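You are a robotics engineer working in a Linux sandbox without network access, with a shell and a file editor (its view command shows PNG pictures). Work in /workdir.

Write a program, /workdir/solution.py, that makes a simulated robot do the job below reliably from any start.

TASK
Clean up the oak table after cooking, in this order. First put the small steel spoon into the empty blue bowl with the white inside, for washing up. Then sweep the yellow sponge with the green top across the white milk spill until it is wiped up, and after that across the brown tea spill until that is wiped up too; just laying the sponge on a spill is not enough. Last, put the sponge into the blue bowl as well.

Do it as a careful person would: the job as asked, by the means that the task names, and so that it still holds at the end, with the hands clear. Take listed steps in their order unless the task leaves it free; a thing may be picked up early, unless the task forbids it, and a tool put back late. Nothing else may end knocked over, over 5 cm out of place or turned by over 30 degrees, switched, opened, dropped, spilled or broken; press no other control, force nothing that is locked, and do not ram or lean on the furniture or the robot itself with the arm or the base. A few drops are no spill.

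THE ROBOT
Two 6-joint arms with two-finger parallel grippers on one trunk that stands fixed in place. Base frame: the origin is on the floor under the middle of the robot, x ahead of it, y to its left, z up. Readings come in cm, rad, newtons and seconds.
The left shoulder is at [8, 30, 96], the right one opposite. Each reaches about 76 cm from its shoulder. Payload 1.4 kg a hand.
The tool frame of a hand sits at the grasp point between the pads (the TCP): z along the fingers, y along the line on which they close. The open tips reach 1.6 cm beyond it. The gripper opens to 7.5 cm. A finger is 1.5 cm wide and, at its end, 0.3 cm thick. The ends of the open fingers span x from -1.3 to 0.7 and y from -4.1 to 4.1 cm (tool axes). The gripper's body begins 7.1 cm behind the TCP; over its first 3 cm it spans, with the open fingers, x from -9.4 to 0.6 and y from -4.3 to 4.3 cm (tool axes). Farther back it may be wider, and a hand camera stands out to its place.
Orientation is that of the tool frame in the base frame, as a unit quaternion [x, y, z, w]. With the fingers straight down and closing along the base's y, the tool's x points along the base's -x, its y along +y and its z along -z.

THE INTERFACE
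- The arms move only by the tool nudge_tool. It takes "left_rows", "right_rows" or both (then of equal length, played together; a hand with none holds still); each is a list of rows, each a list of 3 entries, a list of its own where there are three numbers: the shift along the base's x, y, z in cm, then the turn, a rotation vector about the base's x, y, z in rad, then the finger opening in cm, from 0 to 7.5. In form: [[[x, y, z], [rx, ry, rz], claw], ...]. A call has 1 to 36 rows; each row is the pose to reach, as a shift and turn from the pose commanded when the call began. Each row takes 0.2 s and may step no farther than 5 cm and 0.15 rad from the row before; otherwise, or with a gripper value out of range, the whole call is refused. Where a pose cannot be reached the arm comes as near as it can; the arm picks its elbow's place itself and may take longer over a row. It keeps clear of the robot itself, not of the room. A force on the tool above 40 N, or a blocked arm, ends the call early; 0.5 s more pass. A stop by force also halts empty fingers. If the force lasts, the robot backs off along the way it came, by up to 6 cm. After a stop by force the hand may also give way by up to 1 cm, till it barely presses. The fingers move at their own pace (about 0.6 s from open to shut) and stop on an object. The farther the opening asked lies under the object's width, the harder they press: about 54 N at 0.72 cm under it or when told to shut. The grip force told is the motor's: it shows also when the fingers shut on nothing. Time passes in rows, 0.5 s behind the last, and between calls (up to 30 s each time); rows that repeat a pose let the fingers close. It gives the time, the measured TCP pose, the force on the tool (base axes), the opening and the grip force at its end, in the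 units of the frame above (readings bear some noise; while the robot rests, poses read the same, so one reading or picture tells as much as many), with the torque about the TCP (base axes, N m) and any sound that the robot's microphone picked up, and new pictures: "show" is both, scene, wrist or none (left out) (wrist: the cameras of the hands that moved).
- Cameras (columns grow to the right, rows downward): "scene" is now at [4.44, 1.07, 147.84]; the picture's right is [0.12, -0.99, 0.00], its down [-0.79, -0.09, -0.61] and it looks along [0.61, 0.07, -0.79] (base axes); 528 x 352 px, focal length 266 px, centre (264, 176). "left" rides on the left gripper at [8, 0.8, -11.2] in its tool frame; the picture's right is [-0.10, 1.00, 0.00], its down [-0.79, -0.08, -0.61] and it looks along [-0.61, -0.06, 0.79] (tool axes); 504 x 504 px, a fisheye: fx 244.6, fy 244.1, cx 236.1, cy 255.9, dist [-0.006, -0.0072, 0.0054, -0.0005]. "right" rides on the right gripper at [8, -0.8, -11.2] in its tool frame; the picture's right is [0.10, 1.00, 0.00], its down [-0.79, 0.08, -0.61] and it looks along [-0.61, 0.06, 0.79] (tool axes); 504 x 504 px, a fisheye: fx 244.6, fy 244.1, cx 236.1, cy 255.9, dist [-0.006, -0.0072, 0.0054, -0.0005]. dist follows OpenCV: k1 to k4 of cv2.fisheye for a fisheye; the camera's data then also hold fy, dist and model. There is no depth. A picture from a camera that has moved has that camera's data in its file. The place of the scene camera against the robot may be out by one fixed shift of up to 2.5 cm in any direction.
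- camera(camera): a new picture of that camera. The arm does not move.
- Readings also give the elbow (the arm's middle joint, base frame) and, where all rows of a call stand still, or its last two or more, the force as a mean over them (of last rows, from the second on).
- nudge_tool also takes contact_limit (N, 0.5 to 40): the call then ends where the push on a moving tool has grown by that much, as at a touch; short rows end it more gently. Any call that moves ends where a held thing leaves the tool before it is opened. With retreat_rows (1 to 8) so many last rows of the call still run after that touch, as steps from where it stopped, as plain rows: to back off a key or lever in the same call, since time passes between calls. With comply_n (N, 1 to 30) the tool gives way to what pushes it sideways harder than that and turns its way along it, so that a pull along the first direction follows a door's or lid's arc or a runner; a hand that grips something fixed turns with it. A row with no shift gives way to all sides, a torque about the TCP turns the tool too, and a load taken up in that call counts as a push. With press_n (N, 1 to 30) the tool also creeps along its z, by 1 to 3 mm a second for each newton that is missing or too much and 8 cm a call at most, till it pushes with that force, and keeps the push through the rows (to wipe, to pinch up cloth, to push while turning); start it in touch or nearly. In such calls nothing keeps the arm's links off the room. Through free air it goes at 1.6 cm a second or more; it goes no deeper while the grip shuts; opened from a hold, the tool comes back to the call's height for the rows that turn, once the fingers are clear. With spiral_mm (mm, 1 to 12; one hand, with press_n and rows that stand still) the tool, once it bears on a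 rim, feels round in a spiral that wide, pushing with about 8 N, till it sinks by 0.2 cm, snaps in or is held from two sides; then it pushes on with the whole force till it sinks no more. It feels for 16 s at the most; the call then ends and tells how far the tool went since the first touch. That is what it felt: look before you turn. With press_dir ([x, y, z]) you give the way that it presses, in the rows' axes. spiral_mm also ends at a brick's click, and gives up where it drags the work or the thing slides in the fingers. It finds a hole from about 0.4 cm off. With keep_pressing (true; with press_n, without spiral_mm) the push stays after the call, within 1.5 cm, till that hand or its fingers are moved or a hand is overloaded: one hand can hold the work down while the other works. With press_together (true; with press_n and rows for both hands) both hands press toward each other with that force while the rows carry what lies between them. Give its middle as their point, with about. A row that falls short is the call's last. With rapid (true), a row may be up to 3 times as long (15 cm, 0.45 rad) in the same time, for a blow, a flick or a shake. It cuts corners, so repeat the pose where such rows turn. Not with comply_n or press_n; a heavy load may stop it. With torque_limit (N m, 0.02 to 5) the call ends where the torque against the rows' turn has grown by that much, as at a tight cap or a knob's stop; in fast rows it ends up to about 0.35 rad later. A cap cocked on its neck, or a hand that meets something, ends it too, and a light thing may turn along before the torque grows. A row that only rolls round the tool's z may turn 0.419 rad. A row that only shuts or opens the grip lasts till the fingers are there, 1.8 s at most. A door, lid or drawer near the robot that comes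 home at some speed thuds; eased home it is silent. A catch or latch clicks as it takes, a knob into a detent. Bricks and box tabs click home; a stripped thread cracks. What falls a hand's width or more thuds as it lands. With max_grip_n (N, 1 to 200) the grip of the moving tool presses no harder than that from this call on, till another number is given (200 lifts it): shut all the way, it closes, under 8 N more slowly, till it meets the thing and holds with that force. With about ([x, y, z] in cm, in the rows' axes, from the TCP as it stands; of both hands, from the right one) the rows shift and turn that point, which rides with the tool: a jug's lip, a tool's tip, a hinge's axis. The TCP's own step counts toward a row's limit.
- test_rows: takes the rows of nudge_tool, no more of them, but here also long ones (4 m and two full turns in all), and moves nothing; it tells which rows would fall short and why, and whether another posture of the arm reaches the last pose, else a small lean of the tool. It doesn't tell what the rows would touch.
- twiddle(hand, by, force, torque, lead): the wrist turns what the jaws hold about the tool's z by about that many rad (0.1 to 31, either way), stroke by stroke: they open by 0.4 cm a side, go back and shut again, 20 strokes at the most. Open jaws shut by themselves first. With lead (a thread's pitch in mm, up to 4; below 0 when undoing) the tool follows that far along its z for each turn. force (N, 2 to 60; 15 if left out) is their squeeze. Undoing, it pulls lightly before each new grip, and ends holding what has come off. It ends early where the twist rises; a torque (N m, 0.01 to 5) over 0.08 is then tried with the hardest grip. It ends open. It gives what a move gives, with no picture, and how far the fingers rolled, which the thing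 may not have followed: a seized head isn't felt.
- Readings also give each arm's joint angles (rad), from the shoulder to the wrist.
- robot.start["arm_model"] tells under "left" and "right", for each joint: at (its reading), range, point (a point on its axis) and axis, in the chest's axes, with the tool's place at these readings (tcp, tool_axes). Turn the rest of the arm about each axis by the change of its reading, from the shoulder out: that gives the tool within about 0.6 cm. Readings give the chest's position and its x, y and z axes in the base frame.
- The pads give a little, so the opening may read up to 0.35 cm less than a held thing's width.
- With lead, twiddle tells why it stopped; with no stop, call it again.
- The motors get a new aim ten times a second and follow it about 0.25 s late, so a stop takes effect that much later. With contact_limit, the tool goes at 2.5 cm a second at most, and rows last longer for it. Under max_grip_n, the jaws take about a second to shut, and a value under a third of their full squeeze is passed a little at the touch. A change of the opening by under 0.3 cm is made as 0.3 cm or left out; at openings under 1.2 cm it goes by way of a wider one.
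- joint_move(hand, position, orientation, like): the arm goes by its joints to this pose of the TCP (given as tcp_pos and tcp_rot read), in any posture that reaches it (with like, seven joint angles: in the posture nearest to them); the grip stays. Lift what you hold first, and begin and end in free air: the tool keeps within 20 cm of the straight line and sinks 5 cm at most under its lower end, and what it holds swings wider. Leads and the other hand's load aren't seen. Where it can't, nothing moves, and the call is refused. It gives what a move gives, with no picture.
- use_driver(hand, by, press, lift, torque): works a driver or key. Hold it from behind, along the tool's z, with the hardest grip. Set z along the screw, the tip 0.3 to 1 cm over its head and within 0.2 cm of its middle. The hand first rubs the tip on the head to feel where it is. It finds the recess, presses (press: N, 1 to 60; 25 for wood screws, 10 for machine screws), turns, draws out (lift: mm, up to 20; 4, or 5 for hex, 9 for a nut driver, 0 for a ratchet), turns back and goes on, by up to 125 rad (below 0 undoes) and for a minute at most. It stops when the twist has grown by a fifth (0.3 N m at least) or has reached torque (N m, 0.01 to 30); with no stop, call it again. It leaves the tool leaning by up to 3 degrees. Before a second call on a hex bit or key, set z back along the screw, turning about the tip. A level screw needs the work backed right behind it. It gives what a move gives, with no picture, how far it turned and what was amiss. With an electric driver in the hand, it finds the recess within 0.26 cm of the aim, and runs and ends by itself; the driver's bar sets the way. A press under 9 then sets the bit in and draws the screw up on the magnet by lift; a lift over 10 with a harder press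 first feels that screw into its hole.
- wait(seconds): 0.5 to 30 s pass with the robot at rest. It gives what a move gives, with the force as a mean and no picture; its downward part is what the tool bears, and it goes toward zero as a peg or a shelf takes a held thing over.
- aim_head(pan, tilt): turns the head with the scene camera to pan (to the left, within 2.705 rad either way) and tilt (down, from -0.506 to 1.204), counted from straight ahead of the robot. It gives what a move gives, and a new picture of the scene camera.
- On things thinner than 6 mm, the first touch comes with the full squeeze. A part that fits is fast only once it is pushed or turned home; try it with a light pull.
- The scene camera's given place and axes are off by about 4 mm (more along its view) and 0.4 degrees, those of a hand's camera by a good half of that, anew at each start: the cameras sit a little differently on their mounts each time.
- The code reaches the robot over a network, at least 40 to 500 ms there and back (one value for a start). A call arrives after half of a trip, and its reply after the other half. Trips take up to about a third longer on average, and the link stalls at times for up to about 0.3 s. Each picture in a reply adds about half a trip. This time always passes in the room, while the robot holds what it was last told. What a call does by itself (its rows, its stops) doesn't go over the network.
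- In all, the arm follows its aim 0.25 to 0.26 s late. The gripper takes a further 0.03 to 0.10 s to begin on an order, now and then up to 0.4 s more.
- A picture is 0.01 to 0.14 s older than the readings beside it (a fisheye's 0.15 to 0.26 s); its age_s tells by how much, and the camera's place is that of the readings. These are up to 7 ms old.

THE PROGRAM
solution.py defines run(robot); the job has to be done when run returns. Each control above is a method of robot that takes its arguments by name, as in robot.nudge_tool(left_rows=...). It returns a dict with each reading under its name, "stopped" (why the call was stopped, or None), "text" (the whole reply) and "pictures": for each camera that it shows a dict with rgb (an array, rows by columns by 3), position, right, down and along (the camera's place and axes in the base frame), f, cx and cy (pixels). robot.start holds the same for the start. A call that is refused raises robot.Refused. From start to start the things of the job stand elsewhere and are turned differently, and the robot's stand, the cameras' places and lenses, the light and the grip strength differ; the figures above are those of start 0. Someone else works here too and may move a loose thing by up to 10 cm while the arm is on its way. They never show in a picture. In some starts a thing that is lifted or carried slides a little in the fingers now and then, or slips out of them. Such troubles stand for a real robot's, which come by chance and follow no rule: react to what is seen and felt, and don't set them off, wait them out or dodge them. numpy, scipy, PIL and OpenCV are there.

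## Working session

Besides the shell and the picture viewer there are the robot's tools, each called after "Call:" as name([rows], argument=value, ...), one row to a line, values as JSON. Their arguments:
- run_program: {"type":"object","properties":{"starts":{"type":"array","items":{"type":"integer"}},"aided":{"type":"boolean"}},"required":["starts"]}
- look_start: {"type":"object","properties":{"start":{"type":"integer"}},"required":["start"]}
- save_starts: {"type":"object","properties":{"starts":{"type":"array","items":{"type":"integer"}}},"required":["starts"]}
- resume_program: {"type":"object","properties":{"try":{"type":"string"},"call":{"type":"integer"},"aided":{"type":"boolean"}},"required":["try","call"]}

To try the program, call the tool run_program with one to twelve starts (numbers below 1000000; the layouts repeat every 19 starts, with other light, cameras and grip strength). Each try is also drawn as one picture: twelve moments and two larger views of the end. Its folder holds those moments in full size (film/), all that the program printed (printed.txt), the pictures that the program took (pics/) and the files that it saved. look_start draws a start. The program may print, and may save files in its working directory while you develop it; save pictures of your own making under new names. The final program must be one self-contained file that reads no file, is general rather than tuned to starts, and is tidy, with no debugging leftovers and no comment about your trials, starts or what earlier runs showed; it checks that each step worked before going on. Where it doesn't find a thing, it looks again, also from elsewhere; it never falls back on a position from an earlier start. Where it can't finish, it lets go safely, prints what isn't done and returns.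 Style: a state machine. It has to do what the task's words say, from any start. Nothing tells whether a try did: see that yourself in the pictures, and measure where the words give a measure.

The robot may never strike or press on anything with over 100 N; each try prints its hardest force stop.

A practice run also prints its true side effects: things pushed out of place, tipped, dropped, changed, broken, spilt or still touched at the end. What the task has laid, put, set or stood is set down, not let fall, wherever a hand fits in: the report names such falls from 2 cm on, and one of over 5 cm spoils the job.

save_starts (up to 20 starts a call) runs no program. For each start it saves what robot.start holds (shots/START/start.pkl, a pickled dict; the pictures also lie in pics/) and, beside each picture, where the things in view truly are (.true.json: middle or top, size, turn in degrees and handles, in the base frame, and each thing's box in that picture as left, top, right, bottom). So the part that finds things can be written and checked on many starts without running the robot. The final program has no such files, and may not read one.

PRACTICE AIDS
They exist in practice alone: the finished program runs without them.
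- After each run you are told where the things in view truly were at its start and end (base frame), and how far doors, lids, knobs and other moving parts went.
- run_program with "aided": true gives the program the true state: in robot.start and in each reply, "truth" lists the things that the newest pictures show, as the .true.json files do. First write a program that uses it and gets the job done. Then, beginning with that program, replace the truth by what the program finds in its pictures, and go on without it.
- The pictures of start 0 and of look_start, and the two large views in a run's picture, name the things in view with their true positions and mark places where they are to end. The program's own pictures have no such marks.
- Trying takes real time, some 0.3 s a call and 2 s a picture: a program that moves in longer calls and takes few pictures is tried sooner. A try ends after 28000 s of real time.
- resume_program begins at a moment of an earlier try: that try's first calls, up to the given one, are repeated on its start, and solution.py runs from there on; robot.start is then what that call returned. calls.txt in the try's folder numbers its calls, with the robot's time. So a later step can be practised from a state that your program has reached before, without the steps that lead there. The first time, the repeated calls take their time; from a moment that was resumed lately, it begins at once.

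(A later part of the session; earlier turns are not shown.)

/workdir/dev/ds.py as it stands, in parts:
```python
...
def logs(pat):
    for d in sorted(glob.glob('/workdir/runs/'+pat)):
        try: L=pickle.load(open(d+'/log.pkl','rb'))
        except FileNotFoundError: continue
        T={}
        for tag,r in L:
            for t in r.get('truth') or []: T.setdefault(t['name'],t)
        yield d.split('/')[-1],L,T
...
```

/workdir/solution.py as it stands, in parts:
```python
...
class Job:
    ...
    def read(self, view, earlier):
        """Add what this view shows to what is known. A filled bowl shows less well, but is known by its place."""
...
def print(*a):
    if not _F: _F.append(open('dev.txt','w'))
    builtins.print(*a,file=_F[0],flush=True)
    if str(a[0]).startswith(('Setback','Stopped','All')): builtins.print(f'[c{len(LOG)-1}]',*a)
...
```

```bash
cd /workdir/dev; cat p2_arm.py p3_plan.py
```

```text
# ---------------------------------------------------------------- arms

def hand_poses(at, heading, lean):
    at, heading, lean = np.broadcast_arrays(at, np.asarray(heading)[..., None], np.asarray(lean)[..., None])
    return np.concatenate([at, heading[..., :1], lean[..., :1]], -1)


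def raised(poses, height):
    return poses + np.multiply.outer(height, [0, 0, 1, 0, 0])


def tool_axes(poses):
    """The tool's axes, as columns."""
    ahead, across = bearing(poses[..., 3]), bearing(poses[..., 3] + np.pi / 2)
    cos, sin = np.cos(poses[..., 4:]), np.sin(poses[..., 4:])
    return np.stack([-cos * ahead - sin * UP, across, sin * ahead - cos * UP], -1)


def hand_balls(opening):
    """Balls (x, y, z, radius) in the tool frame that stand for the fingers, the gripper and its camera."""
    half = np.array([[0, opening / 2, 1, 0.6], [-0.7, opening / 2, -3, 1.2], [-1, 3, -8, 1.5], [-8, 3, -8.5, 1.5]])
    return np.vstack([half, half * [1, -1, 1, 1], CAMERA_BALLS])


def gaps_to(obstacle, poses, balls):
    """How far each ball is beside and above an obstacle: an upright cylinder (middle, radius, height)."""
    middle, radius, height = obstacle
    centres = poses[..., None, :3] + balls[:, :3] @ np.swapaxes(tool_axes(poses), -1, -2)
    return apart(centres, middle) - radius - balls[:, 3], centres[..., 2] - TABLE - height - balls[:, 3]


class Link:
    """The robot, with its latest readings."""

    def __init__(self, robot):
        self.robot, self.readings = robot, dict(robot.start)

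    def call(self, control, **arguments):
        try:
            reply = getattr(self.robot, control)(**arguments)
        except self.robot.Refused as refusal:
            raise Setback(f"{control} was refused: {refusal}") from refusal
        self.readings.update(reply)
        return reply


class Arm:
    """One arm: what it can reach, and its moves. All moves aim from the measured pose, since the joints are soft."""

    UPPER, FORE, WRIST, TCP = 26.4, 25.2, 7.37, np.array([4.3, 0, 16.7])

    def __init__(self, link, side):
        self.link, self.side = link, side
        sign = 1 if side == "left" else -1
        self.base = np.array([6.0, 30.0 * sign, 96.0])
        self.rest = np.array([28.0, 45.0 * sign, TABLE + 18, 0.5 * sign, 0.3])
        self.opening = OPEN
        self.hold = None
        self.climb = 0.0            # the sum of all rises that were asked for
        self.sag = 0.0              # how much lower the hand is than it reads, by sight and touch

    def reading(self, name):
        return np.array(self.link.readings[f"{self.side}_{name}"], float)

    @property
    def axes(self):
        return Rotation.from_quat(self.reading("tcp_rot")).as_matrix()

    @property
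    def pose(self):
        heading = azimuth(self.axes[:, 1]) - np.pi / 2
        fingers = self.axes[:, 2]
        lean = np.arctan2(fingers @ bearing(heading), -fingers[2])
        return hand_poses(self.reading("tcp_pos") - self.sag * UP, heading, lean)

    def slack(self, poses):
        """How far poses are from the arm's limits: below 0 out of reach, from 1 on comfortable."""
        axes = tool_axes(poses)
        wrist = poses[..., :3] + self.sag * UP - axes @ self.TCP - self.base
        out = bearing(azimuth(wrist))
        drop = np.arctan2(axes[..., 2, 2], (axes[..., 2] * out).sum(-1))
        far, high = apart(wrist, 0) - 2 - self.WRIST * np.cos(drop), wrist[..., 2] - self.WRIST * np.sin(drop)
        span = np.hypot(far, high)
        bend = np.arccos(np.clip((span ** 2 - self.UPPER ** 2 - self.FORE ** 2) / (2 * self.UPPER * self.FORE), -1, 1))
        fore = np.arctan2(high, far) - np.arctan2(self.UPPER * np.sin(bend), self.FORE + self.UPPER * np.cos(bend))
        hinge = np.cos(drop)[..., None] * UP - np.sin(drop)[..., None] * out
        roll = np.arctan2((hinge * axes[..., 1]).sum(-1), -(hinge * axes[..., 0]).sum(-1))
        return np.min([(self.UPPER + self.FORE - 1.4 - span) / 3.5, (span - 15) / 4,
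                       (1.5 - np.abs(fore - drop - 0.24)) / 0.3, (2.0 - np.abs(roll)) / 0.3], axis=0)

    def ease(self, poses, obstacles, balls):
        """The slack, or the room to the obstacles where that is tighter; 1 at most."""
        ease = np.minimum(self.slack(poses), 1)
        for obstacle in obstacles:
            ease = np.minimum(ease, np.maximum(*gaps_to(obstacle, poses, balls)).min(-1) / 2.5)
        return ease

    def within_reach(self, poses):
        """The poses, drawn toward the shoulder as far as is needed."""
        inward = hand_poses(bearing(azimuth(self.base - poses[..., :3])), 0.0, 0.0)
        drawn = poses + np.multiply.outer(np.arange(0, 20, 0.25), inward)
        first = (self.slack(drawn) >= 0).argmax(0)
        return poses + 0.25 * first[..., None] * inward

    def route(self, goal, obstacles, height):
        """Poses up, round the shoulder at this height or as much higher as the obstacles ask, and down."""
        def polar(pose):
            offset = pose[:3] - self.base
            return np.array([apart(offset, 0), azimuth(offset), wrap(pose[3] - azimuth(offset)), pose[4]])

        start = self.pose
        radius, angle, turn, lean = np.linspace(polar(start), polar(goal), 80).T
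        level = self.base * [1, 1, 0] + radius[:, None] * bearing(angle) + height * UP
        path = hand_poses(level, angle + turn, lean)
        balls = hand_balls(self.opening) if self.hold is None else self.hold.balls()
        for _ in range(2):
            path = self.within_reach(path)
            lift = np.zeros(len(path))
            for obstacle in obstacles:
                beside, above = gaps_to(obstacle, path, balls)
                lift = np.maximum(lift, np.where(beside < 4, 3.0 - above, 0).max(-1))
            path = raised(path, (lift - 1.5 * apart(path[:, None], path)).max(1))
        path[:, 2] = np.maximum(path[:, 2], np.maximum(start[2] - apart(path, start), goal[2] - apart(path, goal)))
        path = np.vstack([start, path, goal])
        path[:, 3] = np.unwrap(path[:, 3])
        return self.within_reach(np.vstack([np.linspace(*path[:2], 10), path[2:-2], np.linspace(*path[-2:], 10)]))

    def top_pace(self, poses):
        """The longest row that is safe here: with the arm stretched, the joints' friction reads as a great force."""
        return 0.6 + 3 * np.maximum(self.slack(poses), 0)

    def play(self, rows, **options):
        """Run rows, and make sure that nothing stopped them and that what was held still is."""
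        reply = self.link.call("nudge_tool", **{f"{self.side}_rows": rows}, **options)
        self.climb += rows[-1][0][2]
        if self.hold is not None and not self.hold.is_firm():
            name, self.hold = self.hold.name, None
            raise Setback(f"the {name} slipped out of the {self.side} hand")
        if reply["stopped"]:
            raise Setback(f"the {self.side} hand was stopped: {reply['stopped']}")

    def follow(self, path, step, rest=1):
        """Go along poses at this many cm a row."""
        path = np.vstack([self.pose, path])
        path[:, 3] = np.unwrap(path[:, 3])
        steps, pace = np.diff(path, axis=0), np.minimum(step, self.top_pace(path[1:]))
        rows = np.maximum(np.linalg.norm(steps[:, :3], axis=1) / pace, np.linalg.norm(steps[:, 3:], axis=1) / 0.1)
        rows = np.concatenate([[0], np.cumsum(rows + 1e-6)])
        marks = np.r_[np.linspace(0, rows[-1], int(rows[-1]) + 2)[1:], [rows[-1]] * rest]
        poses = np.stack([np.interp(marks, rows, column) for column in path.T], -1)
        for part in np.array_split(poses, 1 + len(poses) // 34):
            shifts = part[:, :3] - self.pose[:3]
            turns = Rotation.from_matrix(tool_axes(part) @ self.axes.T).as_rotvec()
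            lead = [[(shifts[0] / 2).tolist(), (turns[0] / 2).tolist(), self.opening]]
            lead *= bool(np.linalg.norm(shifts[0]) > 4.5 or np.linalg.norm(turns[0]) > 0.14)
            self.play(lead + [[shift.tolist(), turn.tolist(), self.opening] for shift, turn in zip(shifts, turns)])

    def travel(self, goal, obstacles=()):
        """Go to a pose: low and slowly with a load, above all that stands on the table without."""
        if self.hold is None:
            self.follow(self.route(goal, obstacles, TABLE + CRUISE), 3.5)
        else:
            self.follow(self.route(goal, obstacles, TABLE + self.hold.height + CARRY), 2.5)
        self.settle(goal, 1.2)

    def settle(self, goal, tolerance, weights=(1, 1, 1), tries=3):
        """Aim again until the error, weighted along the heading, across it and upward, is small."""
        goal = self.within_reach(goal)
        for _ in range(tries):
            error = Rotation.from_rotvec(-goal[3] * UP).apply(self.pose[:3] - goal[:3])
            if np.linalg.norm(error * weights) < tolerance:
                return
            self.follow(goal, 2.0)

    def descend(self, goal, tolerance):
        """Go down in short steps, keeping to the line above the goal; tells whether the way was free."""
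        height, lag = self.pose[2] - goal[2], self.pose[2] - self.climb
        for above in np.linspace(height, 0, 2 + int(max(height, 0) / 2))[1:]:
            self.follow(self.within_reach(raised(goal, above)), 1.0, rest=0)
            self.settle(raised(goal, above), tolerance, (0.4, 1, 0), tries=2)
            if self.pose[2] - self.climb > lag + 2.5:
                return False
        return True

    def lift(self, height):
        """Rise, straight up where the arm reaches; the command's first centimetre only unloads the joints."""
        goal = self.pose[2] + height
        for extra in (0.7, 0.2, 0.2, 0.2):
            left = goal - self.pose[2]
            if left < min(0.8, height / 3):
                return
            top = self.within_reach(raised(self.pose, left + extra))
            shift = top[:3] - self.pose[:3]
            rows = min(36, 2 + int(np.linalg.norm(shift) / min(1.8, self.top_pace(top))))
            self.play([[part.tolist(), [0, 0, 0], self.opening] for part in np.linspace(0, shift, rows + 1)[1:]])

    def stay(self, rows):
        return [[[0, 0, 0], [0, 0, 0], self.opening]] * rows

    def touch_down(self, force):
        self.play(self.stay(8), press_n=force, press_dir=[0, 0, -1])

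    def learn_sag(self, more):
        self.sag = float(np.clip(self.sag + more, -1.2, 2.8))

    def set_fingers(self, opening, force=FULL_GRIP):
        self.opening = opening
        self.link.call("nudge_tool", **{f"{self.side}_rows": self.stay(5 if force == FULL_GRIP else 12)}, max_grip_n=force)

    def keep_off_brink(self, outward):
        """Roll and shift the hand a little, so that the finger on this side cannot hook under the table's edge."""
        ahead, across = bearing(self.pose[3]), bearing(self.pose[3] + np.pi / 2)
        side = np.clip(1.5 * outward @ across, -1, 1)
        self.play([[(-0.7 * side * share * across).tolist(), (0.15 * side * share * ahead).tolist(), self.opening]
                   for share in (0.5, 1, 1)])

    def look(self):
        picture = self.link.call("camera", camera=self.side)["pictures"][self.side]
        picture = {**picture, "position": np.array(picture["position"]) - self.sag * UP}
        return View(picture, self.pose[:3], self.axes)


@dataclass
class Hold:
    """A way to hold the spoon or the sponge: from above and behind, across its width."""
    name: str
    arm: Arm
    turn: float         # from the thing's yaw to the hand's heading
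    lean: float
    on_side: bool = False
    along: float = 0.0  # how far from its middle, toward its yaw, it is gripped
    skew: float = 0.0   # how far the closing fingers turn it

    @property
    def ahead(self):
        """How far the thing's middle lies ahead of the TCP."""
        return -self.along * np.cos(self.turn) + (3.2 * self.lean ** 2 if self.name == "sponge" else 0)

    @property
    def height(self):
        """How far its underside lies below the TCP."""
        return TIPS if self.name == "spoon" else TIPS + 0.6

    @property
    def width(self):
        """The opening while it is held."""
        if self.name == "spoon":
            return 3.2 if self.along < 0 else 1.2
        return 2.4 if self.on_side else 4.5

    @property
    def spread(self):
        """The opening that takes it in and lets it go."""
        return self.width + 3.3 if self.name == "spoon" else OPEN

    @property
    def strain(self):
        """How much less sure it is than a straight hold at the usual place."""
        return self.skew ** 2 + 0.3 * (self.along not in (0.0, HANDLE)) + 3 * max(0.0, self.lean - MAX_LEAN)

    def is_firm(self):
        return self.arm.reading("opening") > (0.05 if self.name == "spoon" else 0.25 * self.width)

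    def poses(self, at, yaw, dip=0.0):
        """Hand poses that have the middle of its underside at these places, its yaw end dipped by this angle."""
        heading, dip = np.asarray(yaw + self.turn), dip * np.cos(self.turn)
        forward, up = bearing(heading), UP
        forward, up = np.cos(dip) * forward - np.sin(dip) * up, np.sin(dip) * forward + np.cos(dip) * up
        return hand_poses(at - self.ahead * forward + self.height * up, heading, self.lean - dip)

    def grasp(self, at, yaw):
        """Hand poses that take hold of it where it lies."""
        return self.poses(at, yaw) + [0, 0, 0, self.skew, 0]

    def balls(self):
        """The hand's balls, with those of the held thing."""
        half = SPOON_LENGTH / 2 - 1 if self.name == "spoon" else SPONGE_LENGTH / 2 - 1
        sides = (0.0,) if self.name == "spoon" else (-2.0, 2.0)
        points = np.array([[x, y, 1.0] for x in np.linspace(-half, half, 5) for y in sides])
        pose = self.poses(np.zeros(3), 0.0)
        load = (points - pose[:3]) @ tool_axes(pose)
        return np.vstack([hand_balls(self.width + 1), np.c_[load, np.full(len(load), 1.2)]])


# ---------------------------------------------------------------- what is known, and plans

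class Table:
    """What is known of the table. The scene camera's sights are corrected by how the hand cameras' differ."""

    def __init__(self):
        self.sighted = {}           # things by name, as the last survey saw them
        self.close = {}             # things that a hand camera has seen since
        self.spills = {}
        self.offsets = []
        self.top = self.edge = None

    @property
    def drift(self):
        return np.median(self.offsets, axis=0) if self.offsets else np.zeros(3)

    def place(self, name):
        if name in self.close:
            return self.close[name]
        return replace(self.sighted[name], at=self.sighted[name].at + self.drift)

    def calibrate(self, name):
        offset = self.close[name].at - self.sighted[name].at
        if apart(offset, self.drift) < 5:
            self.offsets.append(offset)

    def lies_out(self, name):
        return name in self.sighted and not self.sighted[name].in_bowl

    def obstacles(self, *left_out):
        """Upright cylinders (middle, radius, height) for the things that a hand must not meet."""
        found = []
        if "bowl" in self.sighted and "bowl" not in left_out:
            bowl = self.place("bowl").at
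            found.append((bowl, BOWL_RADIUS, BOWL_HEIGHT))
            if "spoon" in self.sighted and not self.lies_out("spoon"):
                found.append((bowl + BOWL_RADIUS * bearing(self.sighted["spoon"].yaw), 2.0, BOWL_HEIGHT + 2))
        if self.lies_out("sponge") and "sponge" not in left_out:
            sponge = self.place("sponge")
            height = SPONGE_WIDTH if sponge.on_side else SPONGE_HEIGHT
            found += [(sponge.at + end * bearing(sponge.yaw), 3.4, height) for end in (-2, 2)]
        return found

    def inside_edge(self, points):
        """How far points, as the scene camera has them, lie in from the table's front edge."""
        return points[..., 0] - self.edge[0] - self.edge[1] * points[..., 1]

    def free_spots(self, name):
        """Places between the hands for the thing: on bare wood, well in from the edge, hiding no spill."""
        radius = (SPOON_LENGTH if name == "spoon" else SPONGE_LENGTH) / 2 + 2
        bare = self.top.wood() | (apart(self.top.points, self.sighted[name].at) < radius)
        spots = self.top.points[::8, ::8].reshape(-1, 3)
        probes = np.vstack([ring(radius * share, 16) for share in (0.3, 0.65, 1.0)])
        free = self.top.sample(bare, spots[:, None] + probes).mean(1) > 0.9
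        free &= self.inside_edge(spots) > radius + 1
        free &= (np.abs(spots[:, 1]) < 27) & (spots[:, 0] < 60)
        for spill in self.spills.values():
            free &= spill.gone | (apart(spots, spill.at - [2, 0, 0]) > radius + 5)
        return spots[free] + self.drift


@dataclass
class Plan:
    """The hand poses that do a step with some hold, and how easy they are to reach."""
    ease: float
    poses: np.ndarray


class Planner:
    """Chooses hands, holds and poses. Ease is 1 for what is comfortable, and below 0 for what falls short."""

    YAWS = np.radians(np.arange(0, 360, 10))

    def __init__(self, arms, table):
        self.arms, self.table = arms, table
        self.failed = []            # holds that did not work out on the present step

    def holds(self, name):
        """Each hand from either end, at each lean."""
        along = HANDLE if name == "spoon" else 0.0
        return [Hold(name, arm, turn, lean, self.table.place(name).on_side, along)
                for arm in self.arms for turn in (0.0, np.pi) for lean in np.linspace(0, MAX_LEAN, 10)]

    def awkward_holds(self, name):
        """Holds that are good only to fetch a thing that lies badly: askew, or at its near end."""
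        skews = (0.0, -0.3, 0.3, -0.55, 0.55) if name == "spoon" else (0.0, -0.15, 0.15)
        holds = self.holds(name)
        for hold in [hold for hold in holds if hold.lean > MAX_LEAN - 0.01]:
            end = SPOON_ENDS[hold.turn > 0] if name == "spoon" else -np.cos(hold.turn)
            holds += [replace(hold, along=end), replace(hold, along=end, lean=MAX_LEAN + 0.06)]
        return [replace(hold, skew=skew) for hold in holds for skew in skews]

    def grasp_ease(self, hold, at, yaw):
        poses = hold.grasp(at, yaw)
        ease = hold.arm.ease(poses, self.table.obstacles(hold.name), hand_balls(hold.spread))
        return np.minimum(ease, hold.arm.slack(raised(poses, 4)) + 0.2)

    def use(self, hold, step):
        return self.wipe(hold, step) if step in SPILLS else self.stow(hold)

    def stow(self, hold):
        """The pose to let go at. The spoon goes in head down, its handle over the rim; the sponge along it."""
        arm, bowl, plans = hold.arm, self.table.place("bowl").at, []
        if hold.name == "spoon":
            ways = [(hold.poses(bowl + out * bearing(self.YAWS) + height * UP, self.YAWS, -slope), cost)
                    for out, height, slope, cost in ((2.2 - 0.4 * np.cos(hold.turn), 5.6, 0.26, 0.0), (1.6, 6.0, 0.15, 0.6))]
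        else:
            skew = np.sin(self.YAWS - self.table.sighted["spoon"].yaw) ** 2
            ways = [(hold.poses(bowl + height * UP, self.YAWS, -rear * np.cos(hold.turn)), cost + 0.4 * skew * (1 - cost))
                    for height, rear, cost in ((3.9, 0.0, 0.0), (4.7, 0.3, 0.8))]
        for poses, cost in ways:
            ease = np.min([arm.ease(poses, self.table.obstacles(hold.name), CAMERA_BALLS),
                           arm.slack(raised(poses, 3)) + 0.3, (poses[:, 4] + 0.2) / 0.15], axis=0) * (1 - cost)
            best = (ease - 0.05 * np.abs(wrap(poses[:, 3] - azimuth(bowl - arm.base)))).argmax()
            plans.append(Plan(ease[best], poses[best]))
        return max(plans, key=lambda plan: plan.ease)

    def wipe(self, hold, name):
        """The two ends of a sideways stroke across the spill, as long as there is room for."""
        arm, table = hold.arm, self.table
        obstacles = table.obstacles("sponge")
        if name == "milk" and "tea" in table.spills:
            obstacles.append((table.spills["tea"].at + table.drift, 3.5, 1.0))
        marks = np.arange(-STROKE, STROKE + 1)
        spots = table.spills[name].at + table.drift + marks[:, None, None] * bearing(self.YAWS + np.pi / 2)
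        poses = hold.poses(spots, self.YAWS)
        room = np.ones(poses.shape[:2])
        for lane in (-LANE, LANE):
            shifted = hold.poses(spots + lane * bearing(self.YAWS), self.YAWS)
            for obstacle in obstacles:
                room = np.minimum(room, np.maximum(*gaps_to(obstacle, shifted, hold.balls())).min(-1) / 2.5)
        slack = arm.slack(poses) + 0.2
        usable = (room > 0.4) & (slack > 0) | (np.abs(marks) <= 2)[:, None]
        before, after = (np.cumprod(half, 0).sum(0) - 1 for half in (usable[STROKE::-1], usable[STROKE:]))
        ease = np.minimum(room + 0.3, slack)[STROKE - 2:STROKE + 3].min(0).clip(None, 1)
        ease *= np.sqrt(np.minimum(before, 7) * np.minimum(after, 7)) / 7
        best = (ease + 0.01 * (before + after) + 0.02 * slack[STROKE].clip(None, 3)).argmax()
        return Plan(ease[best], poses[[STROKE - before[best], STROKE + after[best]], best])

    def merit(self, hold, grasp, use):
        failures = sum(other.arm is hold.arm and other.turn == hold.turn and abs(other.lean - hold.lean) < 0.15
                       for other in self.failed)
        return np.minimum(grasp, use) + 0.25 * (grasp + use) - 0.15 * abs(hold.lean - 0.4) - 0.15 * failures ** 2

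    def choose(self, name, step):
        """The best hold on the thing, and whether it serves the step or only to lay the thing better."""
        thing = self.table.place(name)
        rated = [(hold, self.grasp_ease(hold, thing.at, thing.yaw), self.use(hold, step).ease)
                 for hold in self.holds(name)]
        best_use = max(use for _, _, use in rated)
        if best_use < HOPELESS:
            raise Stuck(f"there is no way to {STEPS[step]} within the arms' reach")
        enough = min(0.45 * best_use, best_use - 0.1)
        serving = [(hold, grasp, use) for hold, grasp, use in rated if grasp > 0.1 and use >= enough]
        if serving:
            return max(serving, key=lambda option: self.merit(*option))[0], True
        if max(grasp for _, grasp, _ in rated) < 0.1:
            rated = [(hold, self.grasp_ease(hold, thing.at, thing.yaw), 0.0) for hold in self.awkward_holds(name)]
        hold, grasp, _ = max(rated, key=lambda option: self.merit(option[0], option[1], 0.4) - option[0].strain)
        if grasp < HOPELESS:
            raise Stuck(f"neither hand can get at the {name}")
        return hold, False

    def rest(self, hold, step):
        """Where to lay the held thing down so that it can be taken up well for this step."""
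        spots, yaws = self.table.free_spots(hold.name)[:, None], self.YAWS[::2]
        if not len(spots):
            raise Setback(f"there is no free place for the {hold.name}")
        later = np.full((len(spots), len(yaws)), -1.0)
        for other in self.holds(hold.name):
            use = self.use(other, step).ease
            if use >= HOPELESS:
                later = np.maximum(later, self.merit(other, self.grasp_ease(other, spots, yaws), use))
        poses, now = hold.poses(spots, yaws), self.grasp_ease(replace(hold, skew=0.0), spots, yaws)
        start = hold.arm.pose
        scores = later + 0.6 * now - 10 * (now < 0.2) - 0.01 * apart(poses, start)
        scores -= 0.05 * np.abs(wrap(poses[..., 3] - start[3]))
        return poses[np.unravel_index(scores.argmax(), scores.shape)]
```

```bash
cd /workdir/dev; cat p4_job.py devwrap.py build.sh sub.py ev.py ends.py
```

```text
# ---------------------------------------------------------------- the job

class State(Enum):
    SURVEY = auto()
    PICK = auto()
    GRIP = auto()
    OVER_BOWL = auto()
    STOW = auto()
    WIPE = auto()
    SET_DOWN = auto()
    RECOVER = auto()
    DONE = auto()


class Job:
    def __init__(self, robot):
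        self.link = Link(robot)
        self.arms = [Arm(self.link, side) for side in ("left", "right")]
        self.table = Table()
        self.planner = Planner(self.arms, self.table)
        self.open_steps = list(STEPS)
        self.attempts = Counter()
        self.unchecked = None                           # the step that was last carried out
        self.hold = self.serves = self.purpose = None
        self.doubted = False                            # whether the bowl's place was doubted and then confirmed

    def run(self):
        handlers = {State.SURVEY: self.survey, State.PICK: self.pick, State.GRIP: self.grip,
                    State.OVER_BOWL: self.over_bowl, State.STOW: self.stow, State.WIPE: self.wipe,
                    State.SET_DOWN: self.set_down, State.RECOVER: self.recover}
        state = State.SURVEY
        try:
            while state is not State.DONE:
                try:
                    state = handlers[state]()
                except Setback as setback:
                    print(f"Setback: {setback}.")
                    self.count("setbacks", 14)
                    state = State.RECOVER
            print("All is done.")
        except Stuck as stuck:
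            self.give_up()
            print(f"Stopped, since {stuck}. Not done: {'; '.join(STEPS[step] for step in self.open_steps)}.")

    def count(self, what, limit):
        self.attempts[what] += 1
        if self.attempts[what] > limit:
            raise Stuck(f"there were too many {what}")

    # SURVEY

    def survey(self):
        """Look at the table, tick off what is done, and choose the hold for the next step."""
        self.park()
        table = self.table
        earlier, table.sighted, table.close, table.top = table.sighted, {}, {}, None
        for view in self.views():
            self.read(view, earlier)
            if not self.missing():
                break
        else:
            raise Stuck(f"the {self.missing()[0]} cannot be found")
        self.park()
        self.unchecked, self.doubted = None, False
        if not self.open_steps:
            return State.DONE
        if self.purpose != self.open_steps[0]:
            self.planner.failed.clear()
        self.purpose = self.open_steps[0]
        self.count(f"attempts to {STEPS[self.purpose]}", 8)
        self.hold, self.serves = self.planner.choose(tool_for(self.purpose), self.purpose)
        return State.PICK

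    def park(self):
        for arm in self.arms:
            if np.linalg.norm(arm.pose[:3] - arm.rest[:3]) > 4:
                arm.travel(arm.rest)
            arm.sag = 0.0

    def views(self):
        """Views of the table: from the head at several angles, then from each hand."""
        for pan, tilt in HEAD_POSES:
            yield View(self.link.call("aim_head", pan=pan, tilt=tilt)["pictures"]["scene"])
        for arm in self.arms:
            for x, inward in ((38, 15), (48, 28)):
                at = np.array([x, arm.base[1] - np.sign(arm.base[1]) * inward, TABLE + 22])
                arm.travel(hand_poses(at, azimuth(at - arm.base), 0.35))
                view = arm.look()
                view.position, view.tcp = view.position - self.table.drift, view.tcp - self.table.drift
                yield view
            self.park()

    def read(self, view, earlier):
        """Add what this view shows to what is known. A filled bowl shows less well, but is known by its place."""
        table, sighted = self.table, self.table.sighted
        top = TopView(view, TABLE)
        if table.top is None:
            table.top, table.edge = top, find_front_edge(top)
            if self.unchecked in SPILLS:
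                spill = table.spills[self.unchecked]
                spill.left += (spill.remains(top),)
        if "bowl" not in sighted:
            fit = find_bowl(view, ZONE, 0.65) or "bowl" in earlier and find_bowl(view, around(earlier["bowl"].at, 11))
            if not fit:
                return
            sighted["bowl"] = fit.thing
        bowl = sighted["bowl"]
        if "sponge" not in sighted and (fit := find_sponge(view, bowl)):
            sighted["sponge"] = fit.thing
        if "spoon" not in sighted:
            covered = "spoon" not in self.open_steps and self.is_done("sponge")
            inside = covered or shows_spoon(view, bowl)
            if fit := find_spoon(view, ZONE, bowl, 0.68 if inside else 0.55):
                sighted["spoon"] = fit.thing
            elif inside:
                sighted["spoon"] = Thing(bowl.at, earlier.get("spoon", bowl).yaw, in_bowl=True)
        taken = [(thing.at, 10 if name == "bowl" else 6) for name, thing in sighted.items()]
        for name in SPILLS:
            spill = None if name in table.spills else find_spill(top, name, taken)
            if spill is not None:
                table.spills[name] = spill
        self.open_steps = [step for step in STEPS if not self.is_done(step)]

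    def is_done(self, step):
        if step in SPILLS:
            return step in self.table.spills and self.table.spills[step].gone
        return step in self.table.sighted and self.table.sighted[step].in_bowl

    def missing(self):
        known = {*self.table.sighted, *self.table.spills}
        return [name for name in ("bowl", *STEPS) if name not in known]

    # PICK

    def pick(self):
        """Centre the open hand just above the thing, by its own camera."""
        hold, arm = self.hold, self.hold.arm
        clear = TIPS + 1.2 + (1.5 if hold.name == "spoon" else SPONGE_WIDTH if hold.on_side else SPONGE_HEIGHT)
        clear = max(clear, 8.5 - (tool_axes(self.grasp_pose(clear)) @ CAMERA_BALLS[1, :3])[2])
        arm.opening = OPEN
        arm.travel(self.grasp_pose(clear + 4), self.table.obstacles())
        for _ in range(3):
            if self.look_at(arm, hold.name) < 3.5:
                break
            arm.follow(arm.within_reach(self.grasp_pose(clear + 4)), 2.5)
        arm.descend(self.grasp_pose(clear), 0.8)
        if self.look_at(arm, hold.name) > 2.5:
            raise Setback(f"the {hold.name} has moved")
        self.table.calibrate(hold.name)
        arm.opening = hold.spread
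        arm.settle(self.grasp_pose(clear), 0.3, (0.3, 1, 0.2), tries=4)
        return State.GRIP

    def grasp_pose(self, height):
        """The pose to take hold at, with the TCP this high over the table."""
        hold, thing = self.hold, self.table.place(self.hold.name)
        if self.planner.grasp_ease(hold, thing.at, thing.yaw) < HOPELESS - 0.1:
            raise Setback(f"the {hold.name} no longer lies well for this hold")
        return raised(hold.grasp(thing.at, thing.yaw), height - hold.height)

    def look_at(self, arm, name):
        """Find a thing with the hand's camera; gives how far it is from where it was taken to be."""
        view, before = arm.look(), self.table.place(name)
        if name == "sponge":
            fit = find_sponge(view)
        else:
            fit = (find_bowl if name == "bowl" else find_spoon)(view, around(before.at, 20))
        if fit is None or fit.tilt > 0.2 or fit.thing.on_side != before.on_side:
            raise Setback(f"the {arm.side} hand does not see the {name} as it was")
        if name == "sponge":
            fit.thing.yaw = before.yaw + wrap(2 * (fit.thing.yaw - before.yaw)) / 2
        self.table.close[name] = fit.thing
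        if name == "bowl" or abs(fit.rise) > 1:
            arm.learn_sag(-fit.rise)
        DBG('look', name, fit.thing.at[:2], np.degrees(fit.thing.yaw), 'tilt', np.degrees(fit.tilt), 'rise', fit.rise, 'sag', arm.sag, 'misfit', fit.misfit)
        return apart(fit.thing.at, before.at)

    # GRIP

    def grip(self):
        """Feel for the table, close the fingers and lift. They close gently on the spoon, which holds salt."""
        hold, arm, table = self.hold, self.hold.arm, self.table
        goal = self.grasp_pose(TIPS + 1.2)
        if not arm.descend(goal, 0.4):
            raise Setback(f"the {arm.side} hand met something beside the {hold.name}")
        if hold.name == "spoon" and table.inside_edge(table.sighted["spoon"].at + goal[:3] - table.place("spoon").at) < 5:
            arm.keep_off_brink(np.array([-1, table.edge[1], 0]))
            arm.touch_down(3)
            arm.set_fingers(hold.width + 1.1, GENTLE_GRIP)
        arm.touch_down(3)
        arm.learn_sag(arm.pose[2] - TABLE - TIPS)
        if hold.name == "spoon":
            arm.set_fingers(0.0, GENTLE_GRIP)
            arm.set_fingers(0.0, FULL_GRIP if hold.along > 0 else 15)
        else:
            arm.lift(hold.height - TIPS)
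            arm.set_fingers(0.0, SPONGE_GRIP)
        if not hold.is_firm():
            arm.lift(1.5)
            raise Setback(f"the {arm.side} hand missed the {hold.name}")
        arm.hold = hold
        arm.lift(CARRY)
        if not self.serves:
            return State.SET_DOWN
        return State.WIPE if self.purpose in SPILLS else State.OVER_BOWL

    # OVER_BOWL

    def over_bowl(self):
        """Carry the thing level to above the bowl, and find that with the hand's camera."""
        hold, table = self.hold, self.table
        self.count("looks for the bowl", 16)
        goal = self.release_pose()
        above = raised(goal, TABLE + 14 - goal[2])
        hold.arm.travel(hand_poses(above[:3], above[3], hold.lean), table.obstacles(hold.name))
        if abs(above[4] - hold.lean) > 0.05:
            hold.arm.follow(hold.arm.within_reach(above), 1.0)
        if self.look_at(hold.arm, "bowl") > 3:
            self.doubted = False
            return State.OVER_BOWL
        table.calibrate("bowl")
        return State.STOW

    def release_pose(self):
        plan = self.planner.stow(self.hold)
        if plan.ease < HOPELESS:
            raise Setback("the bowl is out of reach with this hold")
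        return plan.poses

    # STOW

    def stow(self):
        """Lower the thing in and let go. If the bowl seems gone from under it, look once more from above."""
        hold, table = self.hold, self.table
        arm, goal = hold.arm, self.release_pose()
        arm.settle(raised(goal, arm.pose[2] - goal[2] - 1), 0.6, (1, 1, 0))
        for above in (3.5, 0):
            if not arm.descend(raised(goal, above), 0.5) and arm.pose[2] > goal[2] + 3.5:
                raise Setback(f"the {hold.name} met something on its way into the bowl")
            if not self.doubted and not shows_bowl(arm.look(), table.place("bowl")):
                self.doubted = True
                arm.lift(TABLE + 14 - arm.pose[2])
                return State.OVER_BOWL
        if hold.name == "spoon":
            table.sighted["spoon"].yaw = goal[3] - hold.turn
        self.let_go(arm, 2.8 if hold.name == "spoon" else OPEN)
        return State.SURVEY

    def let_go(self, arm, opening):
        """Open the fingers, higher up if they jam, and draw them slowly straight up."""
        arm.hold = None
        for _ in range(3):
            arm.set_fingers(opening)
            if arm.reading("opening") > opening - 0.7:
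                break
            arm.set_fingers(max(0.0, float(arm.reading("opening")) - 1))
            arm.lift(2)
        arm.follow(arm.within_reach(raised(arm.pose, np.linspace(0, 6, 7))), 1.2)

    # WIPE

    def wipe(self):
        """Press the sponge on the table beside the spill and sweep it to and fro, in three lanes."""
        hold, arm = self.hold, self.hold.arm
        ends = self.planner.wipe(hold, self.purpose).poses
        forward = hand_poses(bearing(ends[0, 3]), 0.0, 0.0)
        self.unchecked = self.purpose
        for shift, way in ((0, 1), (-LANE, -1), (LANE, 1)):
            lane = arm.within_reach(np.linspace(*ends[::way], 15) + shift * forward)
            start = lane[1]
            arm.travel(raised(start, CARRY), self.table.obstacles("sponge"))
            arm.descend(raised(start, 0.8), 0.7)
            arm.touch_down(WIPE_FORCE)
            stroke = np.vstack([lane[2:], lane[-1], lane[::-1], lane[0]])
            arm.play([[(pose[:3] - start[:3]).tolist(), [0, 0, 0], arm.opening] for pose in stroke],
                     press_n=WIPE_FORCE, press_dir=[0, 0, -1])
            arm.lift(CARRY)
        self.purpose = list(STEPS)[list(STEPS).index(self.purpose) + 1]
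        return State.SET_DOWN

    # SET_DOWN

    def set_down(self):
        """Lay the held thing on a free place, turned to suit what it is needed for next."""
        hold, arm = self.hold, self.hold.arm
        goal = self.planner.rest(hold, self.purpose)
        arm.travel(raised(goal, CARRY), self.table.obstacles(hold.name))
        arm.descend(raised(goal, 0.8), 1.0)
        arm.touch_down(2)
        self.let_go(arm, hold.spread)
        return State.SURVEY

    # RECOVER

    def recover(self):
        """Free the hands after a setback."""
        if self.hold is not None:
            self.planner.failed.append(self.hold)
        for arm in self.arms:
            if arm.hold is not None:
                arm.lift(max(0.5, TABLE + arm.hold.height + CARRY - arm.pose[2]))
                return State.SET_DOWN
            if arm.pose[2] < TABLE + 10:
                self.let_go(arm, max(arm.opening, self.hold.spread if self.hold else OPEN))
        return State.SURVEY

    def give_up(self):
        """Put down what is held and take the hands away, as far as that can still be done."""
        with suppress(Setback):
            if self.recover() is State.SET_DOWN:
                self.set_down()
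        for arm in self.arms:
            if arm.hold is not None:
                with suppress(Setback):
                    arm.play(arm.stay(30), press_n=3, press_dir=[0, 0, -1])
                with suppress(Setback):
                    self.let_go(arm, arm.hold.spread)
        with suppress(Setback):
            self.park()


def tool_for(step):
    return "spoon" if step == "spoon" else "sponge"


def run(robot):
    Job(robot).run()


# ---- development wrapper
import pickle, traceback
np.set_printoptions(suppress=True, precision=2, linewidth=200)
import builtins
_F=[]
def print(*a):
    if not _F: _F.append(open('dev.txt','w'))
    builtins.print(*a,file=_F[0],flush=True)
    if str(a[0]).startswith(('Setback','Stopped','All')): builtins.print(f'[c{len(LOG)-1}]',*a)
LOG=[]; TRUTH={}; NOW=['start']
TN={'spoon':'steel spice spoon','sponge':'sponge','bowl':'cereal bowl'}
def DBG(*a): print('  #',*[np.round(x,2) if not isinstance(x,str) and x is not None else x for x in a])
def _note(tag,r):
    LOG.append((tag,r))
    for t in r.get('truth') or []: TRUTH[t['name']]=t
_call=Link.call
def call(self,control,**k):
    r=_call(self,control,**k); _note(NOW[0],r)
    for side in('left','right'):
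        rows=k.get(side+'_rows')
        if rows:
            a=Arm(self,side); p=a.pose
            print(f"    c{len(LOG)-1} t{r['time_s']} {side[0]} n{len(rows)}{' P' if 'press_n' in k else ''} d{np.round(rows[-1][0],1)} -> {p[:3]} h{np.degrees(p[3]):.0f} l{np.degrees(p[4]):.0f} F{r[side+'_ft_force']} j{r[side+'_joint angles'][3]:.2f} op{r[side+'_opening']} g{r[side+'_finger_force']}",r['stopped'] or '',[q for q in r if 'reach' in q or 'sound' in q or 'hear' in q] or '')
    return r
Link.call=call
def _truth(name,at):
    t=TRUTH.get(TN[name]); return '' if t is None else f"err {at[:2]-t['centre'][:2]} z{t['centre'][2]}"
def _state(n):
    f=getattr(Job,n)
    def g(self):
        NOW[0]=n; print('STATE',n,'call',len(LOG)-1,self.purpose); s=f(self)
        if n=='survey':
            for k,t in self.table.sighted.items(): print('  seen',k,t.at[:2],f'{np.degrees(t.yaw):.0f}','side'*t.on_side,'in'*t.in_bowl,_truth(k,t.at))
            print('  spills',{k:v.at[:2] for k,v in self.table.spills.items()},'left',{k:np.round(v.left,2).tolist() for k,v in self.table.spills.items()},'drift',self.table.drift[:2])
            if s is State.PICK: h=self.hold; print('  hold',h.name,h.arm.side,f'turn {h.turn:.1f} lean {np.degrees(h.lean):.0f} along {h.along} skew {h.skew}',self.serves)
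        return s
    setattr(Job,n,g)
for n in('survey','pick','grip','over_bowl','stow','wipe','set_down','recover'): _state(n)
_look=Job.look_at
def look_at(self,arm,name):
    m=_look(self,arm,name); print(f'  look c{len(LOG)-1}',name,f'moved {m:.1f}',_truth(name,self.table.close[name].at)); return m
Job.look_at=look_at
_run=run
def run(robot):
    _note('start',robot.start)
    try: _run(robot)
    finally: pickle.dump(LOG,open('log.pkl','wb'))
#!/bin/bash
cd /workdir/dev
if [ "$1" = final ]; then cat p0_head.py p1_vision.py p2_arm.py p3_plan.py p4_job.py | grep -v '^ *DBG(' > ../solution.py
else cat p0_head.py p1_vision.py p2_arm.py p3_plan.py p4_job.py devwrap.py > ../solution.py; fi
python3 -m pyflakes ../solution.py 2>/dev/null; python3 -m py_compile ../solution.py && wc -l ../solution.py; rm -rf ../__pycache__
def sub(f,*pairs):
    s=open(f).read()
    for a,b in pairs:
        assert s.count(a)==1,(f,s.count(a),a); s=s.replace(a,b)
    open(f,'w').write(s)
def between(f,a,b,new):
    s=open(f).read(); i=s.index(a); j=s.index(b,i); open(f,'w').write(s[:i]+new+s[j:])
# compact digest of a try's dev log
import sys,re,glob
for d in [x for p in sys.argv[2:] for x in sorted(glob.glob('/workdir/runs/'+p))]:
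    print('==',d.split('/')[-1]); keep=sys.argv[1]
    for l in open(d+'/dev.txt'):
        l=re.sub(r'\s+',' ',l.replace('array','').replace(', dtype=float64','').replace(', dtype=float32','')).strip()
        if keep=='s':
            if l.startswith('spills'): print('  ',l[l.index('left'):])
            elif l.startswith(('hold','Setback','Stopped','All')) or ('reach' in l) or 'sound' in l: print('  ',l[:170])
        elif re.search(keep,l): print('  ',l[:170])
# last scene picture of each try, cropped to the table
from ds import *; import cv2,sys
ims=[]
for pat in sys.argv[1:]:
  for n,L,T in logs(pat):
    S=[r['pictures']['scene'] for t,r in L if t=='survey' and 'scene' in (r.get('pictures') or {})]
    if not S: continue
    im=cv2.resize(S[-1]['rgb'][75:255,120:440],None,fx=1.5,fy=1.5,interpolation=cv2.INTER_CUBIC); cv2.putText(im,n,(2,12),0,0.45,(255,255,0)); ims.append(im)
while len(ims)%3: ims.append(ims[0]*0)
cv2.imwrite('/tmp/a.png',np.vstack([np.hstack(ims[k:k+3]) for k in range(0,len(ims),3)])[...,::-1])
```

```bash
cd /workdir/dev; ./build.sh final; awk 'length>120{print FILENAME":"FNR": "length}' ../solution.py; python3 - <<'E'
import re,ast
s=open('/workdir/solution.py').read()
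t=ast.parse(s)
names=set()
for n in ast.walk(t):
    if isinstance(n,(ast.FunctionDef,ast.ClassDef)): names.add(n.name)
    elif isinstance(n,ast.Name) and isinstance(n.ctx,ast.Store): names.add(n.id)
    elif isinstance(n,ast.Attribute) and isinstance(n.ctx,ast.Store): names.add(n.attr)
    elif isinstance(n,(ast.Import,ast.ImportFrom)):
        for a in n.names: names.add(a.asname or a.name)
    elif isinstance(n,ast.arg): names.add(n.arg)
for n in sorted(names):
    if len(re.findall(r'\b'+n+r'\b',s))<2: print('unused',n)
E
python3 -m pyflakes --version; ls /workdir/runs | tail -20; cat mkexp.sh; cat x1.py; ls /workdir/runs/020_start74 /workdir/runs/020_start74/film
```

```text
1307 ../solution.py
../solution.py:497: 122
../solution.py:725: 123
../solution.py:907: 125
../solution.py:910: 122
../solution.py:1166: 122
016_start44
016_start47
016_start51
016_start52
016_start53
017_start53
018_start57
018_start58
018_start59
018_start60
018_start61
018_start62
018_start63
018_start64
018_start72
018_start73
018_start74
018_start75
019_start74
020_start74
#!/bin/bash
# build an experiment: parts + dev wrapper + the given file (which redefines _run)
cd /workdir/dev; cat p0_head.py p1_vision.py p2_arm.py p3_plan.py p4_job.py devwrap.py $1 > ../solution.py
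def _run(robot):
    j=Job(robot); a=j.arms[1]; a.opening=0.0
    for k in range(3):
        try:
            print('slack',a.slack(a.pose)); a.lift(3); break
        except Setback as e: print('Setback',e)
    p=a.pose
    for goal in ([66.5,-32,101,0,0.78],[66.5,-32,98,0,0.78],[66.5,-32,103,0,0.78],[55,-32,103,0,0.7]):
        try:
            g=np.array(goal); a.follow(a.within_reach(g),2.5); a.settle(g,0.5)
        except Setback as e: print('Setback',e)
/workdir/runs/020_start74:
calls.txt
dev.txt
film
film.png
log.pkl
pics
printed.txt
solution.py

/workdir/runs/020_start74/film:
00_29s.png
01_54s.png
02_73s.png
03_91s.png
04_119s.png
05_137s.png
06_176s.png
07_202s.png
08_268s.png
09_323s.png
10_382s.png
11_424s.png
python3.13: No module named pyflakes
```

```bash
cd /workdir/dev; cat ds.py; cat > t30.py <<'E'
from ds import *
import numpy as np
for n,L,T in logs('01[3-9]*'):
    last={}; out=[]
    for k,(tag,r) in enumerate(L):
        for t in r.get('truth') or []:
            nm=t['name']; c=np.array(t.get('centre',[0,0,0]),float)
            if nm in last and tag in('pick','survey','start') and last[nm][1] in('pick','survey','start') and np.linalg.norm(c-last[nm][0])>1.5 and k-last[nm][2]<8: out.append((nm,k,tag,round(np.linalg.norm(c-last[nm][0]),1)))
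            elif nm=='cereal bowl' and nm in last and np.linalg.norm(c-last[nm][0])>1.0: out.append((nm,k,tag,round(np.linalg.norm(c-last[nm][0]),1)))
            last[nm]=(c,tag,k)
    print(n,out)
E
python3 t30.py 2>&1 | tail -60; grep -h "slipped" /workdir/runs/01[3-9]*/dev.txt | sort | uniq -c
```

```text
import pickle,glob,numpy as np
def logs(pat):
    for d in sorted(glob.glob('/workdir/runs/'+pat)):
        try: L=pickle.load(open(d+'/log.pkl','rb'))
        except FileNotFoundError: continue
        T={}
        for tag,r in L:
            for t in r.get('truth') or []: T.setdefault(t['name'],t)
        yield d.split('/')[-1],L,T
def masala(T):
    if 'round steel masala box' in T: return np.array(T['round steel masala box']['centre'])*[1,1,0]+[0,0,85]
    return np.array(T['wooden tikki presser']['centre'])*[1,1,0]+[3.1,87.8,85]
013_start43 [('steel spice spoon', 4, 'start', np.float64(1.6))]
014_start49 []
015_start43 [('steel spice spoon', 5, 'start', np.float64(1.8))]
016_start43 []
016_start44 []
016_start47 []
016_start51 []
016_start52 []
016_start53 [('steel spice spoon', 8, 'pick', np.float64(7.4)), ('steel spice spoon', 9, 'pick', np.float64(2.6)), ('cereal bowl', 149, 'over_bowl', np.float64(3.7))]
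017_start53 [('raw taro slice', 0, 'start', np.float64(7.2)), ('raw taro slice', 0, 'start', np.float64(4.0)), ('sponge', 1, 'start', np.float64(3.9)), ('raw taro slice', 1, 'start', np.float64(4.2)), ('raw taro slice', 1, 'start', np.float64(7.2)), ('raw taro slice', 1, 'start', np.float64(4.0)), ('sponge', 2, 'start', np.float64(5.3)), ('raw taro slice', 2, 'start', np.float64(4.2)), ('raw taro slice', 2, 'start', np.float64(7.2)), ('raw taro slice', 2, 'start', np.float64(4.0)), ('raw taro slice', 3, 'start', np.float64(4.2)), ('raw taro slice', 3, 'start', np.float64(7.2)), ('raw taro slice', 3, 'start', np.float64(4.0)), ('sponge', 4, 'start', np.float64(3.3)), ('raw taro slice', 4, 'start', np.float64(4.2)), ('raw taro slice', 4, 'start', np.float64(7.2)), ('raw taro slice', 4, 'start', np.float64(4.0)), ('sponge', 5, 'start', np.float64(4.4)), ('raw taro slice', 5, 'start', np.float64(4.2)), ('raw taro slice', 5, 'start', np.float64(7.2)), ('raw taro slice', 5, 'start', np.float64(4.0)), ('raw taro slice', 6, 'start', np.float64(4.2)), ('raw taro slice', 6, 'start', np.float64(7.2)), ('raw taro slice', 6, 'start', np.float64(4.0)), ('sponge', 7, 'start', np.float64(8.6)), ('sponge', 8, 'start', np.float64(3.0))]
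018_start57 [('steel spice spoon', 7, 'pick', np.float64(6.3)), ('steel spice spoon', 8, 'pick', np.float64(3.3))]
018_start58 [('steel spice spoon', 6, 'pick', np.float64(5.8))]
018_start59 []
018_start60 [('steel spice spoon', 6, 'pick', np.float64(8.0))]
018_start61 []
018_start62 []
018_start63 []
018_start64 []
018_start72 [('steel spice spoon', 4, 'pick', np.float64(5.9))]
018_start73 []
018_start74 [('steel spice spoon', 6, 'pick', np.float64(4.2)), ('raw taro slice', 6, 'pick', np.float64(4.2)), ('steel spice spoon', 7, 'pick', np.float64(1.7)), ('raw taro slice', 7, 'pick', np.float64(4.2)), ('raw taro slice', 7, 'pick', np.float64(4.2)), ('steel spice spoon', 8, 'pick', np.float64(3.4)), ('raw taro slice', 8, 'pick', np.float64(4.2)), ('raw taro slice', 8, 'pick', np.float64(4.2)), ('raw taro slice', 9, 'pick', np.float64(4.2)), ('raw taro slice', 9, 'pick', np.float64(4.2)), ('raw taro slice', 10, 'pick', np.float64(4.2)), ('raw taro slice', 10, 'pick', np.float64(4.2))]
018_start75 []
019_start74 [('raw taro slice', 5, 'pick', np.float64(2.3)), ('raw taro slice', 6, 'pick', np.float64(2.3)), ('raw taro slice', 6, 'pick', np.float64(2.3)), ('raw taro slice', 7, 'pick', np.float64(2.3)), ('raw taro slice', 7, 'pick', np.float64(2.3)), ('raw taro slice', 8, 'pick', np.float64(2.3)), ('raw taro slice', 8, 'pick', np.float64(2.3)), ('raw taro slice', 9, 'pick', np.float64(2.3)), ('raw taro slice', 15, 'pick', np.float64(4.2)), ('raw taro slice', 16, 'pick', np.float64(4.2)), ('raw taro slice', 16, 'pick', np.float64(4.2)), ('raw taro slice', 17, 'pick', np.float64(4.2)), ('raw taro slice', 17, 'pick', np.float64(2.3)), ('raw taro slice', 18, 'pick', np.float64(2.3)), ('raw taro slice', 18, 'pick', np.float64(2.3)), ('raw taro slice', 19, 'pick', np.float64(2.3)),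 ('raw taro slice', 19, 'pick', np.float64(2.3)), ('raw taro slice', 20, 'pick', np.float64(2.3)), ('raw taro slice', 20, 'pick', np.float64(2.3)), ('raw taro slice', 21, 'pick', np.float64(2.3)), ('raw taro slice', 27, 'pick', np.float64(4.2)), ('raw taro slice', 28, 'pick', np.float64(4.2)), ('raw taro slice', 28, 'pick', np.float64(4.2)), ('raw taro slice', 29, 'pick', np.float64(4.2)), ('raw taro slice', 29, 'pick', np.float64(2.3)), ('raw taro slice', 30, 'pick', np.float64(2.3)), ('raw taro slice', 30, 'pick', np.float64(2.3)), ('raw taro slice', 31, 'pick', np.float64(2.3)), ('raw taro slice', 31, 'pick', np.float64(2.3)), ('raw taro slice', 32, 'pick', np.float64(2.3)), ('raw taro slice', 32, 'pick', np.float64(4.2)), ('raw taro slice', 38, 'pick', np.float64(4.2)), ('raw taro slice', 39, 'pick', np.float64(4.2)), ('raw taro slice', 39, 'pick', np.float64(4.2)), ('raw taro slice', 40, 'pick', np.float64(4.2)), ('raw taro slice', 40, 'pick', np.float64(2.3)), ('raw taro slice', 41, 'pick', np.float64(2.3)), ('raw taro slice', 41, 'pick', np.float64(2.3)), ('raw taro slice', 42, 'pick', np.float64(2.3)), ('raw taro slice', 42, 'pick', np.float64(2.3)), ('raw taro slice', 43, 'pick', np.float64(2.3)), ('raw taro slice', 49, 'pick', np.float64(4.2)), ('raw taro slice', 50, 'pick', np.float64(4.2)), ('raw taro slice', 50, 'pick', np.float64(4.2)), ('raw taro slice', 51, 'pick', np.float64(4.2)), ('raw taro slice', 51, 'pick', np.float64(2.3)), ('raw taro slice', 52, 'pick', np.float64(2.3)), ('raw taro slice', 52, 'pick', np.float64(2.3)), ('raw taro slice', 53, 'pick', np.float64(2.3)), ('raw taro slice', 53, 'pick', np.float64(2.3)), ('raw taro slice', 54, 'pick', np.float64(2.3)), ('raw taro slice', 54, 'pick', np.float64(4.2)), ('raw taro slice', 55, 'pick', np.float64(4.2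))]
      1 Setback: the spoon slipped out of the right hand.
```

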